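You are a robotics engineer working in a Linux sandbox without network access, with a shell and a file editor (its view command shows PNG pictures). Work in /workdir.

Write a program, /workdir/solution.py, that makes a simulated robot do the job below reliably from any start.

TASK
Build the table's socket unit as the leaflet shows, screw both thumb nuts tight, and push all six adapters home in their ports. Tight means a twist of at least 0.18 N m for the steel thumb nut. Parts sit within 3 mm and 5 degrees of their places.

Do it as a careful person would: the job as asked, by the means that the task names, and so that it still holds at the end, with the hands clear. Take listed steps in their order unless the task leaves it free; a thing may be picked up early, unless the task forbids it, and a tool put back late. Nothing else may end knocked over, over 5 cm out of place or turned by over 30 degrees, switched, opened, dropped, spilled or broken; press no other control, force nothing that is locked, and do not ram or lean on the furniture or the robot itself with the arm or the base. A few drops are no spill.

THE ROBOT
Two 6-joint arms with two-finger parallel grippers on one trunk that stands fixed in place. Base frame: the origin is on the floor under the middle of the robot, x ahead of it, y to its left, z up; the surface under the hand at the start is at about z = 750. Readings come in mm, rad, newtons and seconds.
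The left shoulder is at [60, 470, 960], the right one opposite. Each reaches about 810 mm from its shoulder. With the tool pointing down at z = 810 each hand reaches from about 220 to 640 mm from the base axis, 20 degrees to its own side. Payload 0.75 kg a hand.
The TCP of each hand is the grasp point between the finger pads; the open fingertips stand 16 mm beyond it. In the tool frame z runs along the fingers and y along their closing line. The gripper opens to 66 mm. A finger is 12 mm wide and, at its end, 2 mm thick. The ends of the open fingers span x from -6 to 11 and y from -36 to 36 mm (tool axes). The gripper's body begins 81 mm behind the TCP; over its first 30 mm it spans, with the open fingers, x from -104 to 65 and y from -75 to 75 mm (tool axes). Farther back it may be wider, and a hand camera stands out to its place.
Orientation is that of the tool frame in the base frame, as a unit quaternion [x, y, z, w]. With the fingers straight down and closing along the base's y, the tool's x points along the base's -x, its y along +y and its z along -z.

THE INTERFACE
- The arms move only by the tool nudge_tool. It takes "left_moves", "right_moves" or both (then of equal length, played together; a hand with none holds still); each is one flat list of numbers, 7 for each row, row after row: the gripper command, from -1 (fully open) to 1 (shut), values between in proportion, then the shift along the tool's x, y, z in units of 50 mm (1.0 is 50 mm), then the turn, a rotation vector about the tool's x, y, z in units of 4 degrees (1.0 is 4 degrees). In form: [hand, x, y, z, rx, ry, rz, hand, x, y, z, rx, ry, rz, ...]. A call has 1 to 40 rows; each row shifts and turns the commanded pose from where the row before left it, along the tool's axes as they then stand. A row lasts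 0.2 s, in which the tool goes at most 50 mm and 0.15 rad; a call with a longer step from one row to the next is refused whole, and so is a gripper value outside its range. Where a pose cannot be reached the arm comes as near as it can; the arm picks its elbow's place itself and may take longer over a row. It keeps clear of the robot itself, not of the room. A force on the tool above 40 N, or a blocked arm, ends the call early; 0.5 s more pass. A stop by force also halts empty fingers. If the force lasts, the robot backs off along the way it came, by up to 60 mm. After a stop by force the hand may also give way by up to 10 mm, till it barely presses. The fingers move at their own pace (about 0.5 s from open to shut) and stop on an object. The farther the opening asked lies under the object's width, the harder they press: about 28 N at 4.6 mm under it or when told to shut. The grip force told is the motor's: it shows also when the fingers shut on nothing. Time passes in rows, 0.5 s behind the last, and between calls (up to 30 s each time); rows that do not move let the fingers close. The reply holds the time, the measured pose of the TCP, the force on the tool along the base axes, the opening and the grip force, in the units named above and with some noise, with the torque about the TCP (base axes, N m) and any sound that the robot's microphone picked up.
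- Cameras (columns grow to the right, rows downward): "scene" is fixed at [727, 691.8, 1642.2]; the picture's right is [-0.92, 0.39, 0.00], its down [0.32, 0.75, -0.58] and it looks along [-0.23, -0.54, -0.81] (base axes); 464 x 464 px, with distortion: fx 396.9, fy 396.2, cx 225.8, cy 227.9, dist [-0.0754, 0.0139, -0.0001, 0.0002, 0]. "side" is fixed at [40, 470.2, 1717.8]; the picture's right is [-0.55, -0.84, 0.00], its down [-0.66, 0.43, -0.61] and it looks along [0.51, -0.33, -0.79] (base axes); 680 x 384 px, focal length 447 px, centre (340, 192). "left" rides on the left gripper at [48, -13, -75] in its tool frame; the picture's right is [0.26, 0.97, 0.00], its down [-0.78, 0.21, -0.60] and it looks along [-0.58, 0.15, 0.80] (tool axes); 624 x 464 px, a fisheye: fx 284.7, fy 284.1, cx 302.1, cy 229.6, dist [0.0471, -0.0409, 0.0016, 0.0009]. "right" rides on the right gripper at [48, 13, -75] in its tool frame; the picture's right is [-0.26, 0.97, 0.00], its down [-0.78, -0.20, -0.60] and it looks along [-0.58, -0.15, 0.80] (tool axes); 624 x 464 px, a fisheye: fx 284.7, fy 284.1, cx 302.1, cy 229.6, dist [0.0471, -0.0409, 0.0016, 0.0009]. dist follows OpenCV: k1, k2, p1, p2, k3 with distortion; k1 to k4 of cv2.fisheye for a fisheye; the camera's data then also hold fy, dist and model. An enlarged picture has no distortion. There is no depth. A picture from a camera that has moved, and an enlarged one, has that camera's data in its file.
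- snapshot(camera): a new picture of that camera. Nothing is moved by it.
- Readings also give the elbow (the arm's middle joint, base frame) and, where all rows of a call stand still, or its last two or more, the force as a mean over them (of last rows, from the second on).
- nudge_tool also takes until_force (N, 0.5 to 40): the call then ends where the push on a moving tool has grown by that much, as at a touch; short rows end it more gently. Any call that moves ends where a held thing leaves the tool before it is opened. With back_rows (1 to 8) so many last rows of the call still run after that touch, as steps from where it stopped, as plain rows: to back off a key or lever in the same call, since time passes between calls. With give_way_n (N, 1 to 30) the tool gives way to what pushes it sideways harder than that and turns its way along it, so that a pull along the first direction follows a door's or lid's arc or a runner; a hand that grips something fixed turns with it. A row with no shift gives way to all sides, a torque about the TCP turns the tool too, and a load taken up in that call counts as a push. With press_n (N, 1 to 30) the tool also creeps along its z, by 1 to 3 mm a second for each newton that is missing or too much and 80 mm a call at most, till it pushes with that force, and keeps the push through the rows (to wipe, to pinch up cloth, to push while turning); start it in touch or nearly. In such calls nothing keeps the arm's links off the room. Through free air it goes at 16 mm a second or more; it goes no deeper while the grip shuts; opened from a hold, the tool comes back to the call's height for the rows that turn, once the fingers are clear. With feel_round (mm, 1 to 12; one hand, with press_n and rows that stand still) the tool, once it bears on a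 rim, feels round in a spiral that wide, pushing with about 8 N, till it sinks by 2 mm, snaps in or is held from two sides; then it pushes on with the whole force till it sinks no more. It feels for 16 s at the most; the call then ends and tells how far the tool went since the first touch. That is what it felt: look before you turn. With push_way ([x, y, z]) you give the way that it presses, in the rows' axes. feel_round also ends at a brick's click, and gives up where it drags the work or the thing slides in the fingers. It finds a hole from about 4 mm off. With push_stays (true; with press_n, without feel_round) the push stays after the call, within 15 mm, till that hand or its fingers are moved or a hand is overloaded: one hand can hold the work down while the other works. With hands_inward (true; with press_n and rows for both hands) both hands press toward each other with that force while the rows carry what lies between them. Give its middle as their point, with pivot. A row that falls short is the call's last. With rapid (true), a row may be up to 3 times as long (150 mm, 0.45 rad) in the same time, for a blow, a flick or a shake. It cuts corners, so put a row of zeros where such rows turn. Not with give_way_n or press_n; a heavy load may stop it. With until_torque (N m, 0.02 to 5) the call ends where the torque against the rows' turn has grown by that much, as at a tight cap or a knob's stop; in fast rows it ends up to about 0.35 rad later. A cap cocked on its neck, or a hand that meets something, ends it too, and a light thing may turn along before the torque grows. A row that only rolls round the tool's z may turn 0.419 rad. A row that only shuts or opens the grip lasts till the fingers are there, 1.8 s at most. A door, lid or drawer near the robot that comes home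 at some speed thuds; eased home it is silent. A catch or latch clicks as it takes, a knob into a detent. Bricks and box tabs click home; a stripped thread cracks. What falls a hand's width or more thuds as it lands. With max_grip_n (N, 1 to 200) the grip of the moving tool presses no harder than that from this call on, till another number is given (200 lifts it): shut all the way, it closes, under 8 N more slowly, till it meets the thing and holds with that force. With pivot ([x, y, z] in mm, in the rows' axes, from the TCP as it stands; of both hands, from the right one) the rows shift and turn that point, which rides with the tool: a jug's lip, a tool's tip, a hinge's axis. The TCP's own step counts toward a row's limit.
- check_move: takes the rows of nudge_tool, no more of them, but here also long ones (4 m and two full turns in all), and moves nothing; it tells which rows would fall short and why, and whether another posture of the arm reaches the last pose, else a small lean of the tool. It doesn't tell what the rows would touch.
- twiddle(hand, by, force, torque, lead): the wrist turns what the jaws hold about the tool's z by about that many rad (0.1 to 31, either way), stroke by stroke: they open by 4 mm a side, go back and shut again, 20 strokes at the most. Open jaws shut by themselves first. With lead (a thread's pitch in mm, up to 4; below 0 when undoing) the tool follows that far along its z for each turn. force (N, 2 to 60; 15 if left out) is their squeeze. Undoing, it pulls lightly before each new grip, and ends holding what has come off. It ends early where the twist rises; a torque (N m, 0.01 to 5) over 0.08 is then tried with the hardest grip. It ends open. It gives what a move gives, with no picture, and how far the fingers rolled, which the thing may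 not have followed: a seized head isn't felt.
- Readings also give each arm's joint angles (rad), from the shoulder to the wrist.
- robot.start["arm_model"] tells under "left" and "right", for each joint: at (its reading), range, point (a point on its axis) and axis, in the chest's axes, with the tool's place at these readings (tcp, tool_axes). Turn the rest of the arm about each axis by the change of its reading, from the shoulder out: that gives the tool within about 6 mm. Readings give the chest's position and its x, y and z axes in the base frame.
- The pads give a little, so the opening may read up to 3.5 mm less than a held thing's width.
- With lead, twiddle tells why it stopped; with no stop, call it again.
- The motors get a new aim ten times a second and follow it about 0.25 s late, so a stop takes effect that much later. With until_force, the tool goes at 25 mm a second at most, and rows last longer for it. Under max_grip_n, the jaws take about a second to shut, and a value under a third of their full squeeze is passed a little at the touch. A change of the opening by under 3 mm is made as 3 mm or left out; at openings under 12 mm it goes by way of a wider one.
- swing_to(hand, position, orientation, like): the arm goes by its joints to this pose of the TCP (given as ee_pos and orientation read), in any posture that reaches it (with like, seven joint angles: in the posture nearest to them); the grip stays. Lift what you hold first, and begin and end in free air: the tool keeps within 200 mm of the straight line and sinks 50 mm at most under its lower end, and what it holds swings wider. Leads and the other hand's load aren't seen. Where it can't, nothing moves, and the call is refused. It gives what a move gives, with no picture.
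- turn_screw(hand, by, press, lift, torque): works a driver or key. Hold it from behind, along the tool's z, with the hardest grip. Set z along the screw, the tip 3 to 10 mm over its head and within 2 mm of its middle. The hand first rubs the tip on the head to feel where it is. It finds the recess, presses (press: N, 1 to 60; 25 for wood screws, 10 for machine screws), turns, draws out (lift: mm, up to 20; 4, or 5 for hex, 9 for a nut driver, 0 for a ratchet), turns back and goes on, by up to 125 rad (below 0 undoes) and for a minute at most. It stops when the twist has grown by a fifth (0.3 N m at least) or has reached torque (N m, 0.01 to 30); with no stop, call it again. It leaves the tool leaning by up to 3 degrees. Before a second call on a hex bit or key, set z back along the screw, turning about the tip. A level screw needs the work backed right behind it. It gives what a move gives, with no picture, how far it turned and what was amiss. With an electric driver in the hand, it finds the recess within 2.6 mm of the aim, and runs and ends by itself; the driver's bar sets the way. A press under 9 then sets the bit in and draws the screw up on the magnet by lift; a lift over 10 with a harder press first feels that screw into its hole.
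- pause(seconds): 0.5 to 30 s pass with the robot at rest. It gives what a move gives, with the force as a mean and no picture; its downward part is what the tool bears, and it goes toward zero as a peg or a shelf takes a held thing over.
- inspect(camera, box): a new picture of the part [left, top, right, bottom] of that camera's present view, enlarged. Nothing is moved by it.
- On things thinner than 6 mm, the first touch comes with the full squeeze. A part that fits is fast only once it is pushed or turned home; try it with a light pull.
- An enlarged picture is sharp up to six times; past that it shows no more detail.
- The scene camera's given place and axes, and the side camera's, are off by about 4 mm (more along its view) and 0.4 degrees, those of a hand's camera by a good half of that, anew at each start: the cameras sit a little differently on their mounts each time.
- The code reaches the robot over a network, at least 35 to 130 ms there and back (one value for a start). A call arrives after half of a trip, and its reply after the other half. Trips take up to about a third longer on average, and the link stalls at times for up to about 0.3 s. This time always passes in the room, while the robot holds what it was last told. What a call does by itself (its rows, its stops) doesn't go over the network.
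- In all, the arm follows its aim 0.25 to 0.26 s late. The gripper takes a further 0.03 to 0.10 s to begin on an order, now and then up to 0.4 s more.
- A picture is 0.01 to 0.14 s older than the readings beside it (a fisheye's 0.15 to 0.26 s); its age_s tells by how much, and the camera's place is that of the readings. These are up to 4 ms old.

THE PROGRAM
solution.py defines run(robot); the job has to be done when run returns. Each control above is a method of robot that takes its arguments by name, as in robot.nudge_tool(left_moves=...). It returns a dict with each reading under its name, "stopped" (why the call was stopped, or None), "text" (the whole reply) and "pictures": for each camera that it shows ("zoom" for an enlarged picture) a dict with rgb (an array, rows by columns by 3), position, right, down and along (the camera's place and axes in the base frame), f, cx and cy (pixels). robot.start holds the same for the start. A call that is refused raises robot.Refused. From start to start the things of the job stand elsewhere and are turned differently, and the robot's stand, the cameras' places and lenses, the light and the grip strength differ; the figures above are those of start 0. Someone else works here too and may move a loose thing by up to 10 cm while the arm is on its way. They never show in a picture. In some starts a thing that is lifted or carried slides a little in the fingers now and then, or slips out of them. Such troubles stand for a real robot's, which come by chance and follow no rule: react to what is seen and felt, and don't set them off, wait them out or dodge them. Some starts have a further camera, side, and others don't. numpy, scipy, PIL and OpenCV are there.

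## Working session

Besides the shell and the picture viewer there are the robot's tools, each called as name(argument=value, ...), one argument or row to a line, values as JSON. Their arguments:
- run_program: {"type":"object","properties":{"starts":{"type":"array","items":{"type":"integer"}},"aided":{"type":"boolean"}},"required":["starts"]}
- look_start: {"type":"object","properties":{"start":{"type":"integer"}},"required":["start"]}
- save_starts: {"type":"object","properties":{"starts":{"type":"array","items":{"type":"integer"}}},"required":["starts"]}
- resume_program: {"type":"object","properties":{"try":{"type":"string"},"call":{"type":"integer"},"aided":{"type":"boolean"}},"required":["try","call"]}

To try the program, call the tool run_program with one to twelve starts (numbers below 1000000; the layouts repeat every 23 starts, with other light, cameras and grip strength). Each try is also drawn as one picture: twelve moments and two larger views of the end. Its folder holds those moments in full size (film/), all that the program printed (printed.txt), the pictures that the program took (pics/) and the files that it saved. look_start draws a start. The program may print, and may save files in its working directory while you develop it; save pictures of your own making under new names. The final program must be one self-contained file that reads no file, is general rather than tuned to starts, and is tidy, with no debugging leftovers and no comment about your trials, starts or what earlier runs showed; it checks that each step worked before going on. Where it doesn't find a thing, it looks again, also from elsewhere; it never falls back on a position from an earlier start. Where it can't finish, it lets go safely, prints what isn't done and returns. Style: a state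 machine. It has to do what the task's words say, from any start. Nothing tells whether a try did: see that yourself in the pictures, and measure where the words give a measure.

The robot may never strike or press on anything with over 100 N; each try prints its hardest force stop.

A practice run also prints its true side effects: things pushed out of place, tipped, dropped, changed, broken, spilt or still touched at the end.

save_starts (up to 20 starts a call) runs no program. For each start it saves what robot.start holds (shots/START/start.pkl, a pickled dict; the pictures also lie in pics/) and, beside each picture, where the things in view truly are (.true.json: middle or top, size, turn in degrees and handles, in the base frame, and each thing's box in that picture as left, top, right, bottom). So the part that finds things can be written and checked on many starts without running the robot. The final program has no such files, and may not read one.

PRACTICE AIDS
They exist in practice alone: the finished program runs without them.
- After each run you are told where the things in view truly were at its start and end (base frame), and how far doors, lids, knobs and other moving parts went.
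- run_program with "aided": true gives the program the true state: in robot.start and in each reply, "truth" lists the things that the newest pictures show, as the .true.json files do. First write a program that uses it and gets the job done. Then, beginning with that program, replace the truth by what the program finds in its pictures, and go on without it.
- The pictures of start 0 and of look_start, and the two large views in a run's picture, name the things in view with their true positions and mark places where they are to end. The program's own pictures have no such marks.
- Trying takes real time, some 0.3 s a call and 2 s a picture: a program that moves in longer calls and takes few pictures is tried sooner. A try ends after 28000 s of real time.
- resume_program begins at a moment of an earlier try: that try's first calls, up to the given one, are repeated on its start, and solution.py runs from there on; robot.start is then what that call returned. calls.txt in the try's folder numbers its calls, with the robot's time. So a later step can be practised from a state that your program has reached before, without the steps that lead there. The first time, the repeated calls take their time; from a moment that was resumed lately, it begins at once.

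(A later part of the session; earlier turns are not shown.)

```bash
cd /workdir; cat src/70_bench.py src/75_lookout.py
```

```text
# ---------------------------------------------------------------- what stands on the table, and moving among it

PARKED = np.array([0.2, -0.3, 1.75, 0.0, 1.5, 0.3])
HOUSING_BOXES = [((-162.4, -44.8, 0), (162.4, 44.8, 3.5)), ((-153.5, -26.2, 0), (153.5, 26.2, RIM))] + [
    ((x - half, -half, 0), (x + half, half, top))
    for x in (-STUD_X, STUD_X) for half, top in ((6.5, COLLAR_TOP), (3.0, STUD_TOP))]
HOUSING_CORNERS = box_corners((-162, -45, 0), (162, 45, RIM))
TRUNK = (np.eye(4), (-300, -330, TABLE_Z), (125, 330, 1300))
UNSURVEYED = (np.eye(4), (340, -600, TABLE_Z), (900, 600, TABLE_Z + 80))
BACK_OF_TABLE = (np.eye(4), (660, -330, TABLE_Z), (900, 330, TABLE_Z + 350))
LEAFLET_BOXES = [(shift(y=150) @ turn(X, -rad(15)), (-195, 0, 0), (195, 20, 340)), (np.eye(4), (-195, 150, 0), (195, 345, 5))]


class Trouble(Exception):
    """A step didn't work out and has to be thought over."""


class Bench:
    """Knows where things are, and takes the hands and cameras to them."""

    def __init__(self, robot):
        self.rig = Rig(robot)
        self.arms, self.calibration = self.rig.arms, self.rig.calibration
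        self.parts, self.trays = all_parts(), all_trays()
        self.housing_shape = housing_shape()
        self.fixtures = [BACK_OF_TABLE]
        self.surveyed = False

    @property
    def housing(self):
        return self.calibration.housing

    def part(self, colour, kind):
        return next(part for part in self.parts if (part.colour, part.kind) == (colour, kind))

    def lying(self, *skip):
        held = [arm.load for arm in self.arms]
        return [part for part in self.parts if part.pose is not None and part not in skip and part not in held]

    def fixed_boxes(self):
        return self.fixtures + [TRUNK] + [(self.housing, *box) for box in HOUSING_BOXES if self.housing is not None]

    def known(self, *skip):
        return self.lying(*skip) + [tray for tray in self.trays if tray.pose is not None and tray not in skip]

    def obstacles(self, *skip):
        boxes = [box for thing in self.known(*skip) for box in thing.placed_boxes()]
        return Obstacles(self.fixed_boxes() + boxes + [UNSURVEYED] * (not self.surveyed))

    def solids(self, *skip):
        """What can hide a part from a camera."""
        return box_solids(self.fixed_boxes(), -0.4) + [planes for thing in self.known(*skip) for planes in thing.solids()]

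    @staticmethod
    def hold(arm):
        """The pose of the held part in the tool's axes."""
        return arm.mount @ arm.load_in_view

    def balls(self, arm):
        balls = hand_balls(arm.opening)
        if arm.load is not None:
            own = arm.load.balls
            balls = np.r_[balls, np.c_[apply(self.hold(arm), own[:, :3]), own[:, 3]]]
        return balls

    def travel(self, arm, goal, rest=1):
        """Takes a hand to a pose, or to joint angles, once the other hand is out of the way."""
        for other in self.arms:
            if other is not arm and np.abs(other.joints - PARKED).max() > 0.2:
                self.swing(other, PARKED, 0)
        self.swing(arm, arm.joints_for(goal) if goal.shape == (4, 4) else goal, rest)

    def swing(self, arm, joints, rest):
        if np.isnan(joints).any():
            raise Blocked("a pose is out of reach")
        stops = route(arm, arm.joints, joints, self.obstacles(), self.balls(arm))
        self.rig.follow(arm, [q for a, b in zip(stops, stops[1:]) for q in self.rig.sweep(arm, a, b)], rest)

    def spots(self, part):
        """Poses in which a part can be laid down on the bare table, to be taken anew."""
        obstacles, hood = self.obstacles(part), part.kind == "hood"
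        places = np.array([shift(x, y, TABLE_Z + 8) for x in range(270, 421, 25) for y in range(-300, 301, 25)])
        reach = balls_filling((-45, -175, -8), (45, 175, 8), 8) if hood else np.array([(0, 0, 0, part.radius + 12)])
        obstacles.table = False
        gaps = obstacles.gaps(places, reach, 30)
        wishes = [(330, 90), (330, -90)] if hood else [(310, 0), (310, 90), (310, -90), (310, 220), (310, -220)]
        costs = [np.linalg.norm(places[:, :2, 3] - wish, axis=1) - 4 * gaps + 1e4 * (gaps < 0) for wish in wishes]
        points = {tuple(places[cost.argmin(), :2, 3]) for cost in costs if cost.min() < 5e3}
        faces = [ON_FRONT, ON_BACK] if part.kind == "plug" else [UPRIGHT]
        if part.kind == "module" and part.pose is not None and part.pose[2, 2] < -0.5:
            faces += [ON_LEFT, ON_RIGHT]
        yaws = (-90, 90) if hood else (0,) if part.kind == "nut" else range(0, 360, 30)
        return [part.resting(face, x, y, rad(yaw)) for face in faces for x, y in sorted(points) for yaw in yaws]

    def fit_housing(self, picture, solids=()):
        """Where the housing lies as this picture sees it; the calibration learns from that."""
        solids = [*solids, *(planes for part in self.lying() for planes in part.solids())]
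        fit = fit_shape(picture, self.housing_shape, self.housing, picture.housing_doubt, solids)
        if fit.support < 0.6 or fit.count < 40:
            return None
        seen = inverse(picture.pose) @ fit.pose
        self.learn_housing(picture, fit)
        return picture.pose @ seen

    def learn_housing(self, picture, fit):
        self.calibration.add(picture, fit)
        for part in self.parts:
            if part.in_housing is not None:
                part.pose = self.housing @ part.in_housing

    def fit_part(self, picture, part, poses, reach, degrees=(1.0, 1.0, 4.0), depth=3.0, most=3, fine=False):
        """The best fit of a part that lies within reach of one of the poses, which share their middle."""
        solids, middle = self.solids(part), apply(poses[0], part.middle)
        view = Overhead(picture, middle, 1.6 * part.radius + reach, part.radius / (80 if fine else 36), solids)
        fits = [Fit(poses[0], None, 0.0, 0, None)]
        for _, pose in view.search(part.shape, poses, reach, most):
            middle = apply(pose, part.middle)
            ray = np.r_[0, 0, 0, depth * unit(middle - picture.pose[:3, 3])]
            doubt = spread(shift(*middle), degrees, 0.03 * part.radius) + np.outer(ray, ray)
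            fits.append(fit_shape(picture, part.shape, pose, doubt, solids, tries=16))
        return max(fits, key=lambda fit: fit.support)

    def look_again(self, arm, part, reach=14):
        """Fits a part near where it was, from where the hand is. Tells whether it is there."""
        corners = part.middle + (1 + reach / part.radius) * (part.corners - part.middle)
        picture = self.rig.picture(arm, apply(part.pose, corners))
        angles = (0, -2, 2) if part.kind == "hood" else (0, -10, 10)
        fit = self.fit_part(picture, part, [part.turned(part.pose, Z, rad(angle)) for angle in angles], reach)
        if fit.support > 0.5:
            part.pose = fit.pose
        return fit.support > 0.5

    def fit_load(self, picture, others=()):
        """Fits the held part, at first as if it had hardly moved in the fingers."""
        arm, best = picture.arm, None
        pads = picture.pose @ inverse(arm.mount) @ shift(z=PAD)
        for degrees, mm, handicap in (((0.7, 2.0, 0.7), (1.5, 0.8, 1.5), 0.0), ((3.0, 12.0, 3.0), (4.0, 1.0, 4.0), 0.08)):
            for guess in (arm.load_in_view, *others):
                fit = fit_shape(picture, arm.load.shape, picture.pose @ guess, spread(pads, degrees, mm), self.solids(),
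                                widest=90)
                if best is None or fit.support - handicap > best.support:
                    best = fit
            if best.support > 0.7:
                break
        if best.support > 0.45:
            arm.load_in_view = inverse(picture.pose) @ best.pose
        return best

    def load_solids(self, picture):
        return [planes_in(picture.pose @ picture.arm.load_in_view, planes) for planes in picture.arm.load.shape.solids]
# ---------------------------------------------------------------- finding things

WORK_AREA = (250, -600, TABLE_Z + 20), (830, 600, TABLE_Z + 20)
LABEL_PLACES = [(490, 0), (490, 110), (490, -110), (570, 0), (410, 0)]


def tone_map(rgb, tone):
    """From 0 to 1: how well colours suit a part."""
    hue, depth = hue_and_depth(rgb)
    if tone in HUES:
        return likeness(hue, depth, tone)
    value, plain = rgb.mean(-1), np.clip((0.3 - depth) / 0.1, 0, 1)
    if tone == "white":
        return plain * np.clip((value - 1.08) / 0.15, 0, 1)
    return plain if tone == "steel" else np.clip((0.62 - value) / 0.15, 0, 1)


def local_mean(values, weights, sigma):
    blurred = [cv2.GaussianBlur(image.astype(np.float32), (0, 0), sigma) for image in (values * weights, weights)]
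    return blurred[0] / (blurred[1] + 0.05)


def promising_spots(view, part, free, most):
    """The free points of a view from above that look most like the part, with table round them."""
    size, value = min(0.25 * part.radius, 16) / view.step, view.rgb.mean(2)
    plain = tone_map(view.rgb, "steel")
    table = local_mean(plain * (value > 0.45), free, 25 / view.step)
    if part.kind == "nut":
        tone = 3.5 * np.sqrt(np.abs(cv2.cornerMinEigenVal(np.minimum(value, 1.5), 7))) * local_mean(plain, free, 2 * size) ** 3
        score = local_mean(tone, free, size)
    else:
        tone = tone_map(view.rgb, part.tone)
        score = local_mean(tone, free, size) - local_mean(tone, free, 0.75 * part.radius / view.step)
    whole = cv2.erode(view.seen.astype(np.uint8), np.ones((13, 13), np.uint8))
    score *= whole * np.clip((table - 0.15) / 0.25, 0, 1)
    points, weights, score, spots = view.points[free], tone[free] ** 2, score[free], []
    while len(spots) < most and score.max(initial=0) > 0.28:
        peak = spot = points[score.argmax()]
        for _ in range(5):
            close = np.linalg.norm(points - spot, axis=1) < 1.1 * part.radius
            spot = np.average(points[close], axis=0, weights=weights[close] + 1e-6)
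        spots.append(spot)
        score[close | (np.linalg.norm(points - peak, axis=1) < 20)] = 0
    return spots


def looks_like(picture, part, pose, solids):
    """Whether most of a part in this pose would be in view, and the picture has its colour there but not round it."""
    def share(points):
        shown = picture.shows(points, solids)
        colours = picture.colours(picture.pixels(points)[None])[0] * (1.2 if part.tone == "white" else 1)
        return shown.mean(), (tone_map(colours, part.tone) * shown).sum() / max(shown.sum(), 1)

    low, high = part.shape.boxes[0]
    shown, inside = share(apply(pose, grid(0.8 * low + 0.2 * high, 0.2 * low + 0.8 * high, 0.2 * part.radius)))
    _, outside = share(apply(pose, part.middle) + 1.2 * part.radius * np.c_[WAYS, np.zeros(len(WAYS))])
    return shown > 0.55 and inside > 0.45 and (part.tone not in HUES or outside < 0.25)


def enough_support(part):
    """The share of its edges that has to be found before a part counts as recognised."""
    return 0.64 if part.tone in HUES else 0.66 if part.kind == "nut" else 0.85


class Lookout(Bench):
    """Finds the housing and the parts with the hands' cameras."""

    def go_to_view(self, arm, poses, costs):
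        """Takes a hand to the cheapest of the poses that is clear, and returns its number."""
        costs = costs + 0.12 * effort(arm.joints, arm.joints_for(poses))
        index = first_clear(poses, costs, self.obstacles(), self.balls(arm), 22)
        if index is None:
            raise Blocked("no viewpoint is clear")
        self.travel(arm, poses[index])
        return index

    def find_housing(self, arm):
        """Looks for the housing's row of labels."""
        for x, y in LABEL_PLACES:
            poses, ways = viewpoints(arm, np.array([x, y * arm.side, TABLE_Z]), 330, 0.45)
            self.go_to_view(arm, poses, 1.2 * ways[:, 2] + 0.36 * np.abs((poses @ arm.mount)[:, 0, 0]))
            picture, solids = self.rig.picture(arm), [planes for part in self.lying() for planes in part.solids()]
            fits = [fit_shape(picture, self.housing_shape, guess, spread(guess, (5, 5, 4), (8, 8, 25)), solids)
                    for guess in label_rows(picture, TABLE_Z)]
            best = max(fits, key=lambda fit: fit.support, default=None)
            if best is not None and best.support > 0.55:
                if self.housing is None:
                    self.calibration.restart(shift(*best.pose[:2, 3], TABLE_Z) @ turn(Z, heading(best.pose[:3, 0])))
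                self.learn_housing(picture, best)
                return
        raise Trouble("the housing wasn't found")

    def calibrate(self, arm):
        """Looks at the housing from the places that tell most about this arm's errors."""
        self.find_housing(arm)
        sightings = 0
        for _ in range(8):
            poses, ways = viewpoints(arm, apply(self.housing, (-50 * arm.side, 0, 15)), 240)
            poses = poses[ways[:, 2] < -0.6]
            joints = arm.joints_for(poses)
            gains = np.array([self.calibration.gain(arm, angles) for angles in joints])
            self.go_to_view(arm, poses, 5 * (effort(arm.joints, joints) < 0.8) - gains)
            sightings += self.fit_housing(self.rig.picture(arm, apply(self.housing, HOUSING_CORNERS))) is not None
            if sightings == 4:
                break
        self.fixtures = [(self.housing @ pose, low, high) for pose, low, high in LEAFLET_BOXES]

    def overviews(self, arm, cells):
        """Tool poses over the table, and how well each shows each of the cells."""
        targets = grid((330, -120 * arm.side, TABLE_Z), (730, 480 * arm.side, TABLE_Z), 140)
        poses = np.concatenate([viewpoints(arm, target, 330, 0.45)[0][::7] for target in targets])
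        camera, solids = arm.camera, box_solids(self.fixtures)
        fingers = [planes_in(inverse(arm.mount), planes) for planes in finger_solids(FULL_OPENING)]
        rims = (cells[:, None] + 30 * np.array([X, -X, Y, -Y])).reshape(-1, 3)
        qualities = []
        for pose in poses @ arm.mount:
            local, rays = apply(inverse(pose), rims), pose[:3, 3] - cells
            seen = camera.inside(camera.project(local), 20) & ~hidden(np.zeros(3), local, fingers)
            seen = seen.reshape(-1, 4).all(1) & ~hidden(pose[:3, 3], cells, solids)
            distance = np.linalg.norm(rays, axis=1)
            qualities.append(seen * np.clip((rays[:, 2] / distance - 0.5) / 0.25, 0, 1) * np.clip((560 - distance) / 160, 0, 1))
        return poses, np.array(qualities)

    def look_for(self, parts, near=None, views=14):
        """Goes from view to view over the table, at first round a point, till the parts are found."""
        cells = grid(*WORK_AREA, 58)
        wish = np.where(cells[:, 0] > 340, 1.0, 0.15)
        if near is not None:
            wish = 0.1 * wish + 4 * np.exp(-((cells - near)[:, :2] ** 2).sum(1) / 120 ** 2)
        options = {arm: self.overviews(arm, cells) for arm in self.arms}
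        last = None
        for _ in range(views):
            if all(part.pose is not None for part in parts):
                break
            arm = max(self.arms, key=lambda arm: (options[arm][1] @ wish).max() * (1.6 if arm is last else 1))
            poses, qualities = options[arm]
            arm.set_grip(FULL_OPENING)
            gains = qualities @ wish
            index = self.go_to_view(arm, poses, -3 * gains / gains.max())
            self.search_view(arm)
            wish, last = wish * (1 - 0.9 * qualities[index]), arm
            qualities[np.linalg.norm(poses[:, :3, 3] - poses[index, :3, 3], axis=1) < 50] *= 0.3

    def search_view(self, arm):
        """Takes a closer look at each spot in view that may be a missing part."""
        picture = self.rig.picture(arm)
        view, tried = Overhead(picture, (540, 0, TABLE_Z + 1), 620, 2.0), []
        for part in sorted(self.missing(), key=lambda part: (part.tone not in HUES, part.kind != "hood", part.kind == "nut")):
            for spot in promising_spots(view, part, self.unexplained(view), 2):
                if part.pose is None and not any(tone == part.tone and norm(spot - other) < 20 for tone, other in tried):
                    tried.append((part.tone, spot))
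                    self.identify(arm, spot, [other for other in self.missing() if other.tone == part.tone])

    def unexplained(self, view):
        """The cells of a view from above that are seen well, and show nothing known."""
        rays = view.points - view.picture.pose[:3, 3]
        near = (np.linalg.norm(rays, axis=2) < 560) & (unit(rays)[..., 2] < -0.5)
        near &= ((view.points > np.subtract(WORK_AREA[0], 50)) & (view.points < np.add(WORK_AREA[1], 40))).all(2)
        boxes = self.fixed_boxes() + [box for part in self.lying() for box in part.placed_boxes()]
        return near & (cv2.erode(view.shown(box_solids(boxes, 2)).astype(np.uint8), np.ones((5, 5), np.uint8)) > 0)

    def missing(self):
        return [part for part in self.parts if part.pose is None and all(arm.load is not part for arm in self.arms)]

    def identify(self, arm, spot, parts):
        """Finds out which of the parts, if any, lies between the camera and a spot of the table."""
        middle = toward(spot, (arm.tool @ arm.mount)[:3, 3], TABLE_Z + 25)
        half = max(1.5 * part.radius + 18 for part in parts)
        part, fit = self.recognise(self.rig.picture(arm, middle + half * np.array([X, -X, Y, -Y])), spot, parts)
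        if part is not None:
            part.pose = fit.pose

    def recognise(self, picture, spot, parts):
        """The part that fits best over a spot, with its fit. The likelier ways of lying are tried first."""
        best = (0.0, None, None)
        for rank in range(3):
            for part in {part.kind: part for part in reversed(parts)}.values():
                poses = [moved(pose, toward(spot, picture.pose[:3, 3], apply(pose, part.middle)[2]) * (1, 1, 0))
                         for pose in part.ways_of_lying()[rank]]
                if poses:
                    fit = self.fit_lying(picture, part, poses, leaning=rank == 1)
                    margin = fit.support - enough_support(part) - 0.04 * rank
                    if margin > best[0] and fit.count > 25 and looks_like(picture, part, fit.pose, self.solids()):
                        best = (margin, part, fit)
            if best[2] is not None and (best[2].support > 0.88 or best[1].kind != "plug"):
                break
        return best[1:]

    def fit_lying(self, picture, part, poses, leaning):
        reach, degrees = 0.6 * part.radius + 10, (7.0, 7.0, 4.0) if leaning else (0.7, 0.7, 4.0)
        fit = self.fit_part(picture, part, poses, reach, degrees, 4.0, 5)
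        if part.kind == "hood" and fit.support > 0.5:
            fit = self.fit_part(picture, part, [fit.pose, fit.pose @ HALF_TURN], reach, degrees, 4.0, fine=True)
        return fit

    def survey(self):
        self.look_for(self.parts)
        for tray in self.trays:
            tray.place_under(self.lying())
        self.surveyed = True
```

```bash
cd /workdir; cat src/80_hands.py src/90_job.py; cat dev/tr.py dev/hz.py dev/ed.py
```

```text
# ---------------------------------------------------------------- taking parts, laying them down, fitting them in

def entry_height(part):
    """How high above its seat a part is when it first can bear on a rim."""
    if part.kind == "plug":
        return PLUGS[part.colour].tip
    return {"module": RIM - BAY_FLOOR, "hood": STUD_TOP - ROOF_TOP + HOOD_ROOF, "nut": STUD_TOP - ROOF_TOP}[part.kind]


def planning_height(part):
    """How high above its seat the fingers need to bring a part."""
    return {"module": 2.5, "hood": 0.0, "nut": 8.0, "plug": 0.0}[part.kind]


class Hands(Lookout):
    """What the hands can do with a part."""

    def take(self, part, step):
        arm, grasp, rig = step.arm, step.grasp, self.rig
        twist = inverse(part.pose) @ step.source
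        obstacles = self.obstacles(part)
        play, _ = finger_room(obstacles, own_obstacle(part, part.pose), step.source @ grasp.pose, grasp.width)
        arm.set_grip(grasp.width + 2 * play)
        self.travel(arm, step.source @ grasp.pose @ shift(z=-HOVER))
        if not self.look_again(arm, part):
            part.pose = None
            raise Trouble(f"the {part.name} isn't where it was")
        tool = part.pose @ twist @ grasp.pose
        stance = Stance(arm, [grasp], part.pose @ twist, self.obstacles(part), own_obstacle(part, part.pose))
        stance.check(0)
        if not np.isfinite(stance.costs[0]):
            raise Trouble(f"the {part.name} needs another grasp")
        for distance, speed in ((22, 30), (7, 10), (0, 6)):
            rig.glide(arm, tool @ shift(z=-distance), speed)
        rig.set_opening(arm, 0)
        if not -4.0 < arm.opening - grasp.width < 2.5 + 40 * norm(rotvec(twist)):
            rig.set_opening(arm, grasp.width + 2 * play)
            raise Trouble(f"the fingers missed the {part.name}")
        guesses = [inverse(arm.tool) @ pose for pose in (part.pose @ twist, part.pose)]
        for hold in guesses:
            hold[1, 3] -= apply(hold @ grasp.pose, (0, 0, PAD))[1]
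        arm.load, arm.grasp = part, grasp
        arm.load_in_view = inverse(arm.mount) @ guesses[0]
        shut = arm.tool
        for height, speed in ((16, 8), (LIFT, 20)):
            rig.glide(arm, moved(shut, (0, 0, height)), speed, free=False)
        self.look_at_load(arm, others=[inverse(arm.mount) @ hold for hold in guesses[1:] if norm(rotvec(twist)) > 0.01])

    def check_hold(self, arm):
        if arm.opening < arm.grasp.width - 5:
            raise Trouble(f"the {arm.load.name} has left the fingers")

    def look_at_load(self, arm, others=()):
        """Finds out how the part lies in the fingers."""
        self.check_hold(arm)
        part = arm.load
        corners = part.middle + 1.25 * (part.corners - part.middle)
        picture = self.rig.picture(arm, apply(arm.tool @ self.hold(arm), corners))
        self.fit_load(picture, others)

    def let_go(self, arm, pose):
        """Opens the fingers and backs the hand away from a part that stays in this pose."""
        part, rig = arm.load, self.rig
        tool = pose @ inverse(self.hold(arm))
        play, _ = finger_room(self.obstacles(part), Obstacles([], table=False), tool, arm.grasp.width, True)
        rig.sync(arm)
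        rig.set_opening(arm, arm.opening + 1 + 2 * play)
        arm.load, part.pose = None, pose
        rig.glide(arm, moved(arm.tool @ shift(z=-20), (0, 0, 2)), 10, free=False)
        rig.glide(arm, moved(arm.tool @ shift(z=20 - HOVER), (0, 0, 5)), 20, rest=1, free=False)

    def lay_down(self, arm, spot):
        tool = spot @ inverse(self.hold(arm))
        self.travel(arm, moved(tool, (0, 0, LIFT)))
        self.rig.glide(arm, moved(tool, (0, 0, 10)), 15, free=False)
        self.check_hold(arm)
        self.rig.press(arm, moved(tool, (0, 0, -3)), 4, apply(spot, arm.load.middle), 6)
        self.let_go(arm, moved(spot, (arm.tool[:3, 3] - tool[:3, 3]) * (1, 1, 0)))

    def tool_over(self, arm, seat, height):
        return moved(seat, (0, 0, height)) @ inverse(self.hold(arm))

    def height_over(self, arm, seat):
        return (inverse(seat) @ arm.tool @ self.hold(arm))[2, 3]

    def sight_seat(self, arm, seat):
        """Where a seat lies as the camera sees it from here."""
        self.look_at_load(arm)
        picture = self.rig.picture(arm, apply(self.housing, HOUSING_CORNERS))
        housing = self.fit_housing(picture, self.load_solids(picture))
        return (self.housing if housing is None else housing) @ seat

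    def push(self, arm, seat, height, newtons, count=4):
        """Pushes the held part down toward a height over its seat; returns the height that it has got to."""
        self.rig.press(arm, self.tool_over(arm, seat, height), newtons, seat[:3, 3], count)
        self.check_hold(arm)
        return self.height_over(arm, seat)

    def sink(self, arm, seat, newtons):
        """Pushes the held part down for as long as it gives way; returns the height that it has got to."""
        height = self.height_over(arm, seat)
        for _ in range(8):
            before, height = height, self.push(arm, seat, max(height - 3, 0), newtons)
            if before - height < 0.8 or before < 3:
                break
        return height

    def start_in(self, arm, own_seat):
        """Gets the held part past the rim of its place. Returns the seat's pose in the room."""
        part, rig = arm.load, self.rig
        entry = entry_height(part)
        self.travel(arm, self.tool_over(arm, self.housing @ own_seat, LIFT + 3))
        seat = self.housing @ own_seat
        for attempt in range(6):
            rig.glide(arm, self.tool_over(arm, seat, entry + 20), 15, free=attempt == 0)
            rig.glide(arm, self.tool_over(arm, seat, entry + 13), 6, rest=1)
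            seat = self.sight_seat(arm, own_seat)
            for height in (9, 6, 3):
                rig.glide(arm, self.tool_over(arm, seat, entry + height), 4)
            rig.glide(arm, self.tool_over(arm, seat, entry - 1), 3, free=False)
            for newtons in (3, 6, 9) if part.kind == "plug" else (3,):
                if self.push(arm, seat, entry - 2, newtons) < entry - 4:
                    return seat
            rig.feel(arm, 9, 3)
            self.check_hold(arm)
            if self.height_over(arm, seat) < entry - 4:
                return seat
        raise Trouble(f"the {part.name} doesn't go in")

    def insert(self, arm, own_seat):
        part = arm.load
        self.rig.sounds.clear()
        seat = self.start_in(arm, own_seat)
        if part.kind == "plug":
            for newtons in (10, 15, 20, 25, 30):
                if not self.rig.sounds:
                    self.sink(arm, seat, newtons)
        else:
            for _ in range(4):
                if self.sink(arm, seat, 4) < planning_height(part) + 3.5:
                    break
                self.rig.feel(arm, 9, 3)
        seat = self.sight_seat(arm, own_seat)
        self.let_go(arm, moved(seat, (0, 0, max(self.height_over(arm, seat), 0) if part.kind == "nut" else 0)))

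    def stroke_for(self, nut):
        """An arm, and the longest row of its tool's poses that turns clockwise round a nut on its stud."""
        obstacles, stud = self.obstacles(nut), self.housing @ shift(*nut.seats[0][:2, 3])
        best = (-np.inf, None, None)
        for arm, tilt in itertools.product(self.arms, (0, 12, -12, 20, -20, 30, -30, 40, -40)):
            level = BAY_FLOOR + MODULE_TOP + 1.5 + (16 - PAD) * np.cos(rad(tilt)) + 5.5 * np.sin(rad(abs(tilt)))
            tools = np.array([stud @ pinch((0, 0, level), yaw, tilt) for yaw in np.arange(360, -361, -7.5)])
            good = arm.room_left(ways_in_and_out(tools)).min(1) > 0.03
            good[good] = obstacles.gaps(tools[good], hand_balls(2 * NUT_RADIUS + 8), 5) > 0
            jumps = np.r_[True, np.abs(np.diff(arm.joints_for(tools), axis=0)).max(1) > 0.5]
            runs = np.cumsum(jumps | ~good)
            longest = good & (runs == np.bincount(runs, good).argmax())
            score = longest.sum() - 0.2 * abs(tilt)
            if longest.sum() > 6 and score > best[0]:
                best = (score, arm, tools[longest])
        if best[1] is None:
            raise Trouble(f"the {nut.name} is out of reach")
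        return best[1:]

    def tighten(self, nut):
        """Turns a nut down its stud till the twist rises."""
        rig = self.rig
        arm, tools = self.stroke_for(nut)
        arm.set_grip(2 * NUT_RADIUS + 9)
        self.travel(arm, tools[0] @ shift(z=-HOVER))
        housing = self.fit_housing(rig.picture(arm, apply(self.housing, HOUSING_CORNERS)))
        if housing is not None:
            tools = housing @ inverse(self.housing) @ tools
        for distance, speed in ((22, 30), (7, 10), (0, 6)):
            rig.glide(arm, tools[0] @ shift(z=-distance), speed)
        path = list(arm.joints_for(tools))
        turned, tight = 0.0, False
        while turned < 14 * 2 * np.pi and not tight:
            rig.set_opening(arm, 0)
            if abs(arm.opening + 1.5 - 2 * NUT_RADIUS) > 3:
                break
            tight = bool(rig.follow(arm, path[1:], free=False, push=3.0, until_torque=0.3))
            reached = np.abs(np.array(path) - arm.joints).max(1).argmin()
            turned += reached * rad(7.5)
            rig.sync(arm)
            rig.set_opening(arm, 2 * NUT_RADIUS + 9)
            if not tight:
                rig.follow(arm, path[:reached][::-1])
        rig.set_opening(arm, 2 * NUT_RADIUS + 9)
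        rig.glide(arm, moved(arm.tool @ shift(z=-HOVER), (0, 0, 5)), 20, rest=1, free=False)
        return tight
# ---------------------------------------------------------------- the job, as a state machine

class Job:
    """Each state is a method that does its step and returns the name of the next state."""

    PATIENCE = 8

    def __init__(self, robot):
        self.hands = Hands(robot)
        self.part = self.step = None
        self.troubles = {}
        self.state = "calibrate"

    def run(self):
        while self.state != "end":
            try:
                self.state = getattr(self, self.state)()
            except (Trouble, Blocked) as trouble:
                self.state = self.note(trouble)

    def note(self, trouble):
        self.troubles.setdefault(self.part, []).append(str(trouble))
        return "recover" if len(self.troubles[self.part]) < self.PATIENCE else "give_up"

    def calibrate(self):
        for arm in self.hands.arms:
            self.hands.calibrate(arm)
        return "survey"

    def survey(self):
        self.hands.survey()
        return "choose"

    def choose(self):
        self.part = next((part for part in self.hands.parts if not part.done), None)
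        return "finish" if self.part is None else "plan"

    def holder(self):
        return next((arm for arm in self.hands.arms if arm.load is not None), None)

    def plan(self):
        hands, part, arm, held = self.hands, self.part, self.holder(), None
        if arm is not None:
            pose = inverse(hands.hold(arm))
            slid = norm(apply(pose, (0, 0, PAD)) - apply(arm.grasp.pose, (0, 0, PAD)))
            askew = angle_between(pose[:3, 1], arm.grasp.pose[:3, 1])
            held = arm, Grasp(pose, arm.grasp.width, arm.grasp.cost + (slid / 2.5) ** 2 + (askew / rad(1.5)) ** 2)
        elif part.pose is None:
            return "find"
        goals = [moved(hands.housing @ seat, (0, 0, planning_height(part))) for seat in part.seats]
        steps = plan_carries(part, hands.arms, goals, hands.spots(part), hands.obstacles(part), held)
        if steps is None:
            raise Trouble(f"no way was found to handle the {part.name}")
        self.step = steps[0]
        return "take" if arm is None else "insert" if self.step.last else "lay_down"

    def take(self):
        self.hands.take(self.part, self.step)
        return "plan"

    def lay_down(self):
        self.hands.lay_down(self.step.arm, self.step.goal)
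        return "plan"

    def insert(self):
        goal = inverse(self.hands.housing) @ self.step.goal
        self.hands.insert(self.step.arm, min(self.part.seats, key=lambda seat: norm(seat[:3, 0] - goal[:3, 0])))
        return "check"

    def check(self):
        self.hands.look_again(self.step.arm, self.part, 6)
        if self.part.kind == "nut":
            return "tighten"
        self.part.done = True
        return "choose"

    def tighten(self):
        self.hands.tighten(self.part)
        self.part.pose = self.hands.housing @ self.part.seats[0]
        self.part.done = True
        return "choose"

    def recover(self):
        hands = self.hands
        for arm in hands.arms:
            if arm.load is not None and arm.opening < arm.grasp.width - 5:
                arm.load.pose, arm.load = None, None
            if arm.tool[2, 3] < TABLE_Z + 100:
                hands.rig.glide(arm, moved(arm.tool, (0, 0, 30)), 15, free=False)
        return "plan"

    def give_up(self):
        return "finish"

    def finish(self):
        for arm in self.hands.arms:
            self.hands.swing(arm, PARKED, 0)
        return "end"
"tracing harness round the real program"
from world import *
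import functools,copy
def deg(T): return np.degrees(rotvec(T))
def txt(r): return ' | '.join(l for l in r['text'].split('\n') if l and not any(l.startswith(k) for k in('left_','right_','chest','time_s','stops so far','left joints','right joints')))[:150]
def now(): return '%6.1f'%G.get('t',0)
def relseat(b,arm):
    if arm.load is None: return ''
    W=arm.tool@b.hold(arm); S=G.get('seat')
    if S is None or norm(S[:2,3]-W[:2,3])>25: return 'at '+str(W[:3,3].round())
    return 'rel '+fp(inverse(S)@W)
def tru(b,part,pose=None):
    spy=G['spy']; pose=part.pose if pose is None else pose
    if not getattr(spy,'things',None) or pose is None: return ''
    lo,hi=part.corners.min(0),part.corners.max(0); c=apply(pose,(lo+hi)/2)
    t=min(spy.things,key=lambda t:norm(np.subtract(t['centre'],c))); return f"TRUE {t['name']} {t['centre']} y{t['yaw']} t{t['tilt']}"
def wrap_(cls,name,after):
    f=getattr(cls,name); f=getattr(f,'__wrapped__',f)
    @functools.wraps(f)
    def g(s,*a,**k):
        r=f(s,*a,**k); after(s,r,*a,**k); return r
    setattr(cls,name,g)
def addfit(picture,shape,pose):
    if getattr(picture,'kept',None) is not None and pose is not None: G['pics'][picture.kept].fits.append((shape,pose))
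def install():
    def on_call(s,r,control,**k):
        G['t']=r.get('time_s') or G.get('t',0); x=txt(r) if control not in('snapshot','inspect') else ''
        if x and G.get('verbose',1): print(now(),'      !',control,x)
    wrap_(Rig,'call',on_call)
    def on_pic(s,P,arm,*a,**k):
        j=G.get('job'); keep(P,f"{j.state} {j.part.name if j.part else ''}" if j else ''); P.kept=len(G['pics'])-1; Q=G['pics'][-1]; Q.fits=[]; Q.arm.load=Q.arm.grasp=None
        Q.rgb=cv2.imencode('.jpg',Q.rgb,[1,95])[1]
    wrap_(Rig,'picture',on_pic)
    B=lambda:G['job'].hands
    def on_part(s,f,P,part,poses,*a,**k):
        addfit(P,part.name,f.pose); print(now(),f'    #{P.kept} {part.name} sup {f.support:.2f} n {f.count} moved',f.pose[:3,3]-poses[0][:3,3],deg(f.pose@inverse(poses[0])).round(1),tru(s,part,f.pose))
    wrap_(Bench,'fit_part',on_part)
    f0=getattr(Bench.fit_load,'__wrapped__',Bench.fit_load)
    def fit_load(s,P,*a,**k):
        arm=P.arm; old=s.hold(arm); f=f0(s,P,*a,**k); d=shift(z=-PAD)@arm.mount@inverse(P.pose)@f.pose@inverse(old)@shift(z=PAD); addfit(P,arm.load.name,f.pose)
        print(now(),f'    #{P.kept} load sup {f.support:.2f} n {f.count} change',fp(d),'w %.1f'%arm.opening,tru(s,arm.load,f.pose)); return f
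    fit_load.__wrapped__=f0; Bench.fit_load=fit_load
    def on_h(s,H,P,*a,**k):
        addfit(P,'housing',H); print(now(),f'    #{P.kept} housing',None if H is None else fp(inverse(s.housing)@H))
    wrap_(Bench,'fit_housing',on_h)
    def on_ident(s,r,arm,spot,parts): print(now(),'  identify',parts[0].tone,spot[:2],'->',[p.name for p in parts if p.pose is not None])
    wrap_(Lookout,'identify',on_ident)
    wrap_(Lookout,'search_view',lambda s,r,arm:print(now(),'  view',arm.name,(arm.tool@arm.mount)[:3,3].round(),'missing',[p.name for p in s.missing()]))
    def on_seat(s,S,arm,*a,**k): G['seat']=S; print(now(),'    seat',relseat(s,arm))
    wrap_(Hands,'sight_seat',on_seat)
    def on_glide(s,r,arm,goal,speed=30,*a,**k):
        if speed<=6: print(now(),'    crept',(arm.tool[:3,3]-goal[:3,3]).round(1),deg(arm.tool@inverse(goal)).round(1),relseat(B(),arm))
    wrap_(Rig,'glide',on_glide)
    wrap_(Rig,'press',lambda s,r,arm,goal,n,*a,**k:print(now(),f'    press {n}',relseat(B(),arm),'F',arm.force.round()))
    wrap_(Rig,'feel',lambda s,r,arm,*a,**k:print(now(),'    feel',relseat(B(),arm),'F',arm.force.round()))
    def on_open(s,r,arm,o):
        if o==0: print(now(),f'    shut {arm.opening} {arm.squeeze}')
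    wrap_(Rig,'set_opening',on_open)
    def on_follow(s,r,arm,path,*a,**k):
        if 'until_torque' in k: print(now(),'    stroke',len(path),'q5 %.2f'%arm.readings[5],'tool',arm.tool[:3,3].round(1),'M',arm.torque,'F',arm.force.round())
    wrap_(Rig,'follow',on_follow)
def sdesc(st):
    T=st.goal@st.grasp.pose; S=st.source@st.grasp.pose; sl=lambda T:f"{np.degrees(np.arccos(-T[2,2].clip(-1,1))):.0f}{'H' if T[2,0]>0 else 'L'}"
    p=G['job'].part; tw=np.degrees(norm(rotvec(inverse(p.pose)@st.source))) if G['job'].state=='take' else 0
    return f"{st.arm.name} w{st.grasp.width:.0f} {sl(S)}{f'~{tw:.0f}' if tw>1 else ''}>{sl(T)} to {st.goal[:2,3].round()}"
def drive(job,spy,stop=lambda job:False):
    os.makedirs('ck',exist_ok=True); G['job']=job; G['spy']=job.hands.rig.robot=spy; install()
    while job.state!='end' and not stop(job):
        if job.state in('choose','insert','tighten','find','review'):
            os.makedirs('ck',exist_ok=True); pickle.dump(job,open(f'ck/{spy.n:04d}.pkl','wb'))
        if job.state not in('plan','choose'): print(now(),f'[{spy.n}] {job.state.upper()}',job.part.name if job.part else '',sdesc(job.step) if job.state in('take','insert','lay_down') else '')
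        try: job.state=getattr(job,job.state)()
        except (Trouble,Blocked) as t: print(now(),'  TROUBLE',t); job.state=job.note(t)
    pickle.dump(job,open(f'ck/{spy.n:04d}.pkl','wb')); print(now(),f'[{spy.n}] stop',job.state)
def report(b,i):
    T=truth_list(i); E=[]
    for p in b.parts:
        if p.pose is None: print('R MISSING',p.name); continue
        lo,hi=p.corners.min(0),p.corners.max(0); c=apply(p.pose,(lo+hi)/2); t=min(T,key=lambda t:norm(c-t['centre']))
        E.append((p,t,c-t['centre'],np.degrees(np.arccos(p.pose[2,2].clip(-1,1)))))
    m=np.median([e[2] for e in E],0); print('R shift',m.round(1),'odd:',*[f"{p.name}={t['name']} {(e-m).round()} t{tl:.0f}/{t['tilt']};" for p,t,e,tl in E if norm(e-m)>6 or abs(tl-t['tilt'])>4 or (p.kind=='module')!=('module' in t['name'])])
    print('trays',[None if t.pose is None else fp(t.pose) for t in b.trays],'housing',fp(b.housing))
def reload_job(run,n):
    job=pickle.load(open(f'/workdir/runs/{run}/ck/{n:04d}.pkl','rb')); b=job.hands; b.housing_shape=housing_shape()
    for p,q in zip(b.parts,all_parts()):
        for k,v in q.__dict__.items():
            if k not in p.__dict__ or k in('shape','grasps','boxes','corners','middle','balls','radius','pieces','seats'): p.__dict__[k]=v
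    return job
"""dev harness: logs calls, keeps truth, checkpoints"""
import sys,pickle,time,os,glob; sys.path.insert(0,'/workdir'); sys.path.insert(0,'/workdir/dev')
from sol import *
import sol
np.set_printoptions(suppress=True,linewidth=170,precision=2)
def fp(T): return f"{T[:3,3].round(1)} r{np.degrees(rotvec(T)).round(2)}"
class Spy:
    def __init__(s,robot,n=0):
        s._r=robot; s.start=robot.start; s.Refused=robot.Refused; s.n=n; s.log=[]; s.truth={}; s.last=robot.start; s._note(robot.start)
    def _note(s,r):
        t=r.get('truth')
        if t:
            s.raw=t
            th=t['things'] if isinstance(t,dict) and 'things' in t else t
            if isinstance(th,dict): th=[x for v in th.values() for x in (v['things'] if isinstance(v,dict) else v)]
            s.things=th
    def __getattr__(s,name):
        if name.startswith('_') or name in('raw','things'): raise AttributeError(name)
        def f(**kw):
            s.n+=1; r=getattr(s._r,name)(**kw); s.last=r; s._note(r)
            s.log.append((s.n,name,kw,{k:v for k,v in r.items() if k!='pictures'})); return r
        return f
    def __getstate__(s): return {'n':s.n}
    def __setstate__(s,d): s.__dict__.update(d)
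def checkpoint(spy,obj,tag=''):
    os.makedirs('ck',exist_ok=True); pickle.dump(obj,open(f'ck/{spy.n:04d}.pkl','wb')); print(f'[ck {spy.n} t={spy.last.get("time_s")} {tag}]')
def restore(robot,run,n):
    obj=pickle.load(open(f'/workdir/runs/{run}/ck/{n:04d}.pkl','rb')); return obj,Spy(robot,n)
def travel(rig,arm,goal,obst,balls=None,rest=1):
    q=arm.joints_for(goal) if goal.shape==(4,4) else goal
    if not arm.aim_known: rig.sync(arm)
    st=route(arm,arm.joints,q,obst,hand_balls(arm.opening) if balls is None else balls)
    rig.follow(arm,[x for a,b in zip(st,st[1:]) for x in rig.sweep(arm,a,b)],rest)
def view(arm,target,dist,yaw,tilt,up=0.12):
    R=hand_pointing(rad(yaw),rad(tilt))@arm.mount; way=unit(R[:3,2]-up*R[:3,1])
    return frame(R[:3,:3],np.asarray(target)-dist*way)@inverse(arm.mount)
def zoombox(cx,cy,half): return [cx-half,cy-half,cx+half,cy+half]
import traceback,contextlib
HS=housing_shape()
def logged(fn):
    def run(robot):
        with open('log.txt','w',buffering=1) as f, contextlib.redirect_stdout(f):
            t=time.time(); G.clear()
            try: fn(robot)
            except Exception: traceback.print_exc(file=f); G['crash']=1
            finally:
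                if 'spy' in G: pickle.dump(G['spy'].log,open('log.pkl','wb'))
                if 'pics' in G: pickle.dump(G['pics'],open('pics.pkl','wb'))
                print('real %.0f s'%(time.time()-t))
        if 'crash' in G: print('CRASH')
    return run
G={}
def keep(P,tag=''):
    "store a picture compactly"
    import copy; Q=copy.copy(P); Q.rgb=np.clip(P.rgb*P.table_colour,0,255).round().astype(np.uint8); Q.tag=tag; Q.__dict__.pop('hues',None); Q.arm=copy.copy(getattr(P,'arm',None)); Q.arm.camera=None; G.setdefault('pics',[]).append(Q)
def loadpics(run):
    L=pickle.load(open(f'/workdir/runs/{run}/pics.pkl','rb'))
    for Q in L:
        if Q.rgb.ndim<3: Q.rgb=cv2.imdecode(Q.rgb,1)
    SH={p.name:p.shape for p in all_parts()}; SH['housing']=HS
    for Q in L: Q.fits=[(SH.get(a,a) if isinstance(a,str) else a,b) for a,b in getattr(Q,'fits',[])]
    for Q in L: Q.raw=Q.rgb; Q.rgb=Q.rgb.astype(np.float32)/Q.table_colour
    return L
def sight(rig,arm,box,tag=''):
    P=rig.picture(arm,box); C=rig.calibration
    f=fit_shape(P,HS,C.housing,P.housing_doubt)
    pre=inverse(C.housing)@f.pose
    if f.support>0.7 and f.count>60: C.add(P,f)

    return P
BLIND=Obstacles([(np.eye(4),(340,-600,750),(900,600,830)),(np.eye(4),(660,-330,750),(900,330,1100))])
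PARK=np.array([0.2,-0.3,1.75,0,1.5,0.3])
def calibrate(rig,n=5):
    C=rig.calibration; ob=BLIND
    for a in rig.arms: rig.sync(a)
    travel(rig,rig.right,PARK,ob)
    for a in rig.arms:
        s=a.side
        poses,ways=viewpoints(a,np.array([490,0,760]),330,0.45)
        travel(rig,a,first_clear(poses,effort(a.joints,a.joints_for(poses))+10*ways[:,2]+3*np.abs((poses@a.mount)[:,0,0]),ob,hand_balls(66),30),ob)
        P=rig.picture(a); best=None
        for g in label_rows(P,750):
            f=fit_shape(P,HS,g,spread(g,(5,5,4),(8,8,25))); pass
            if best is None or f.support>best.support: best=f
        if C.housing is None: C.guess_housing(shift(*best.pose[:2,3],750)@turn(Z,heading(best.pose[:3,0])))
        C.add(P,best)
        for k in range(n):
            poses,ways=viewpoints(a,apply(C.housing,(-50*s,0,15)),240); ok=ways[:,2]<-0.6; poses=poses[ok]
            J=a.joints_for(poses); T=first_clear(poses,0.12*effort(a.joints,J)+5*(effort(a.joints,J)<0.8)-np.array([C.gain(a,j) for j in J]),ob,hand_balls(66),20)
            travel(rig,a,T,ob); pass
            sight(rig,a,apply(C.housing,box_corners((-165,-45,0),(165,45,30))))
        print(a.name,'off',np.degrees(a.offsets),'mnt',np.degrees(a.mount_error[:3]),a.mount_error[3:],'H',fp(C.housing))
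        travel(rig,a,PARK,ob)

def aimbox(arm,target,mm):
    "zoom box round a point of the room"
    P=Picture.__new__(Picture); P.f,P.fy,P.centre,P.lens,P.dist=284.7,284.1,np.array([302.1,229.6]),'fisheye',np.array([0.0471,-0.0409,0.0016,0.0009]); P.pose=arm.tool@arm.mount
    u=P.pixels(np.asarray(target,float)); half=max(52,284*np.arctan(mm/norm(target-P.pose[:3,3]))); return zoombox(u[0],u[1],half)
def truth_boxes(things,skip=()):
    out=[]
    for t in things:
        if any(t is s for s in skip): continue
        c=np.array(t['centre']); h=np.array(t['size'])/2
        if t['tilt']>20: h=np.array([h.max(),h.max(),(t['foot_top_z'][1]-t['foot_top_z'][0])/2])
        out.append((shift(*c)@turn(Z,rad(t['yaw'])),-h,h))
    return out
def fixed_boxes(H):
    return [(H,(-162,-45,0),(162,45,3.5)),(H,(-153.5,-26.2,0),(153.5,26.2,25.1)),(H,(-150,-7,0),(-136,7,38)),(H,(136,-7,0),(150,7,38)),(H,(-146,-3,0),(-140,3,60)),(H,(140,-3,0),(146,3,60)),
      (H@shift(0,150,0)@turn(X,-rad(12)),(-215,0,0),(215,150,330)),(H,(195,-130,0),(410,130,26)),(H,(-410,-130,0),(-190,130,10))]
def sub(path,a,b,count=1):
    if not path.startswith('/'):
        import glob; path=glob.glob('/workdir/src/'+path+'*')[0]
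    s=open(path).read(); assert a in s,(path,a); open(path,'w').write(s.replace(a,b,count))
def cut(path,a,b,new):
    "replace from marker a up to (not including) marker b; b=None: to the end"
    if not path.startswith('/'):
        import glob; path=glob.glob('/workdir/src/'+path+'*')[0]
    s=open(path).read(); i=s.index(a); j=len(s) if b is None else s.index(b,i+1); open(path,'w').write(s[:i]+new+s[j:])
```

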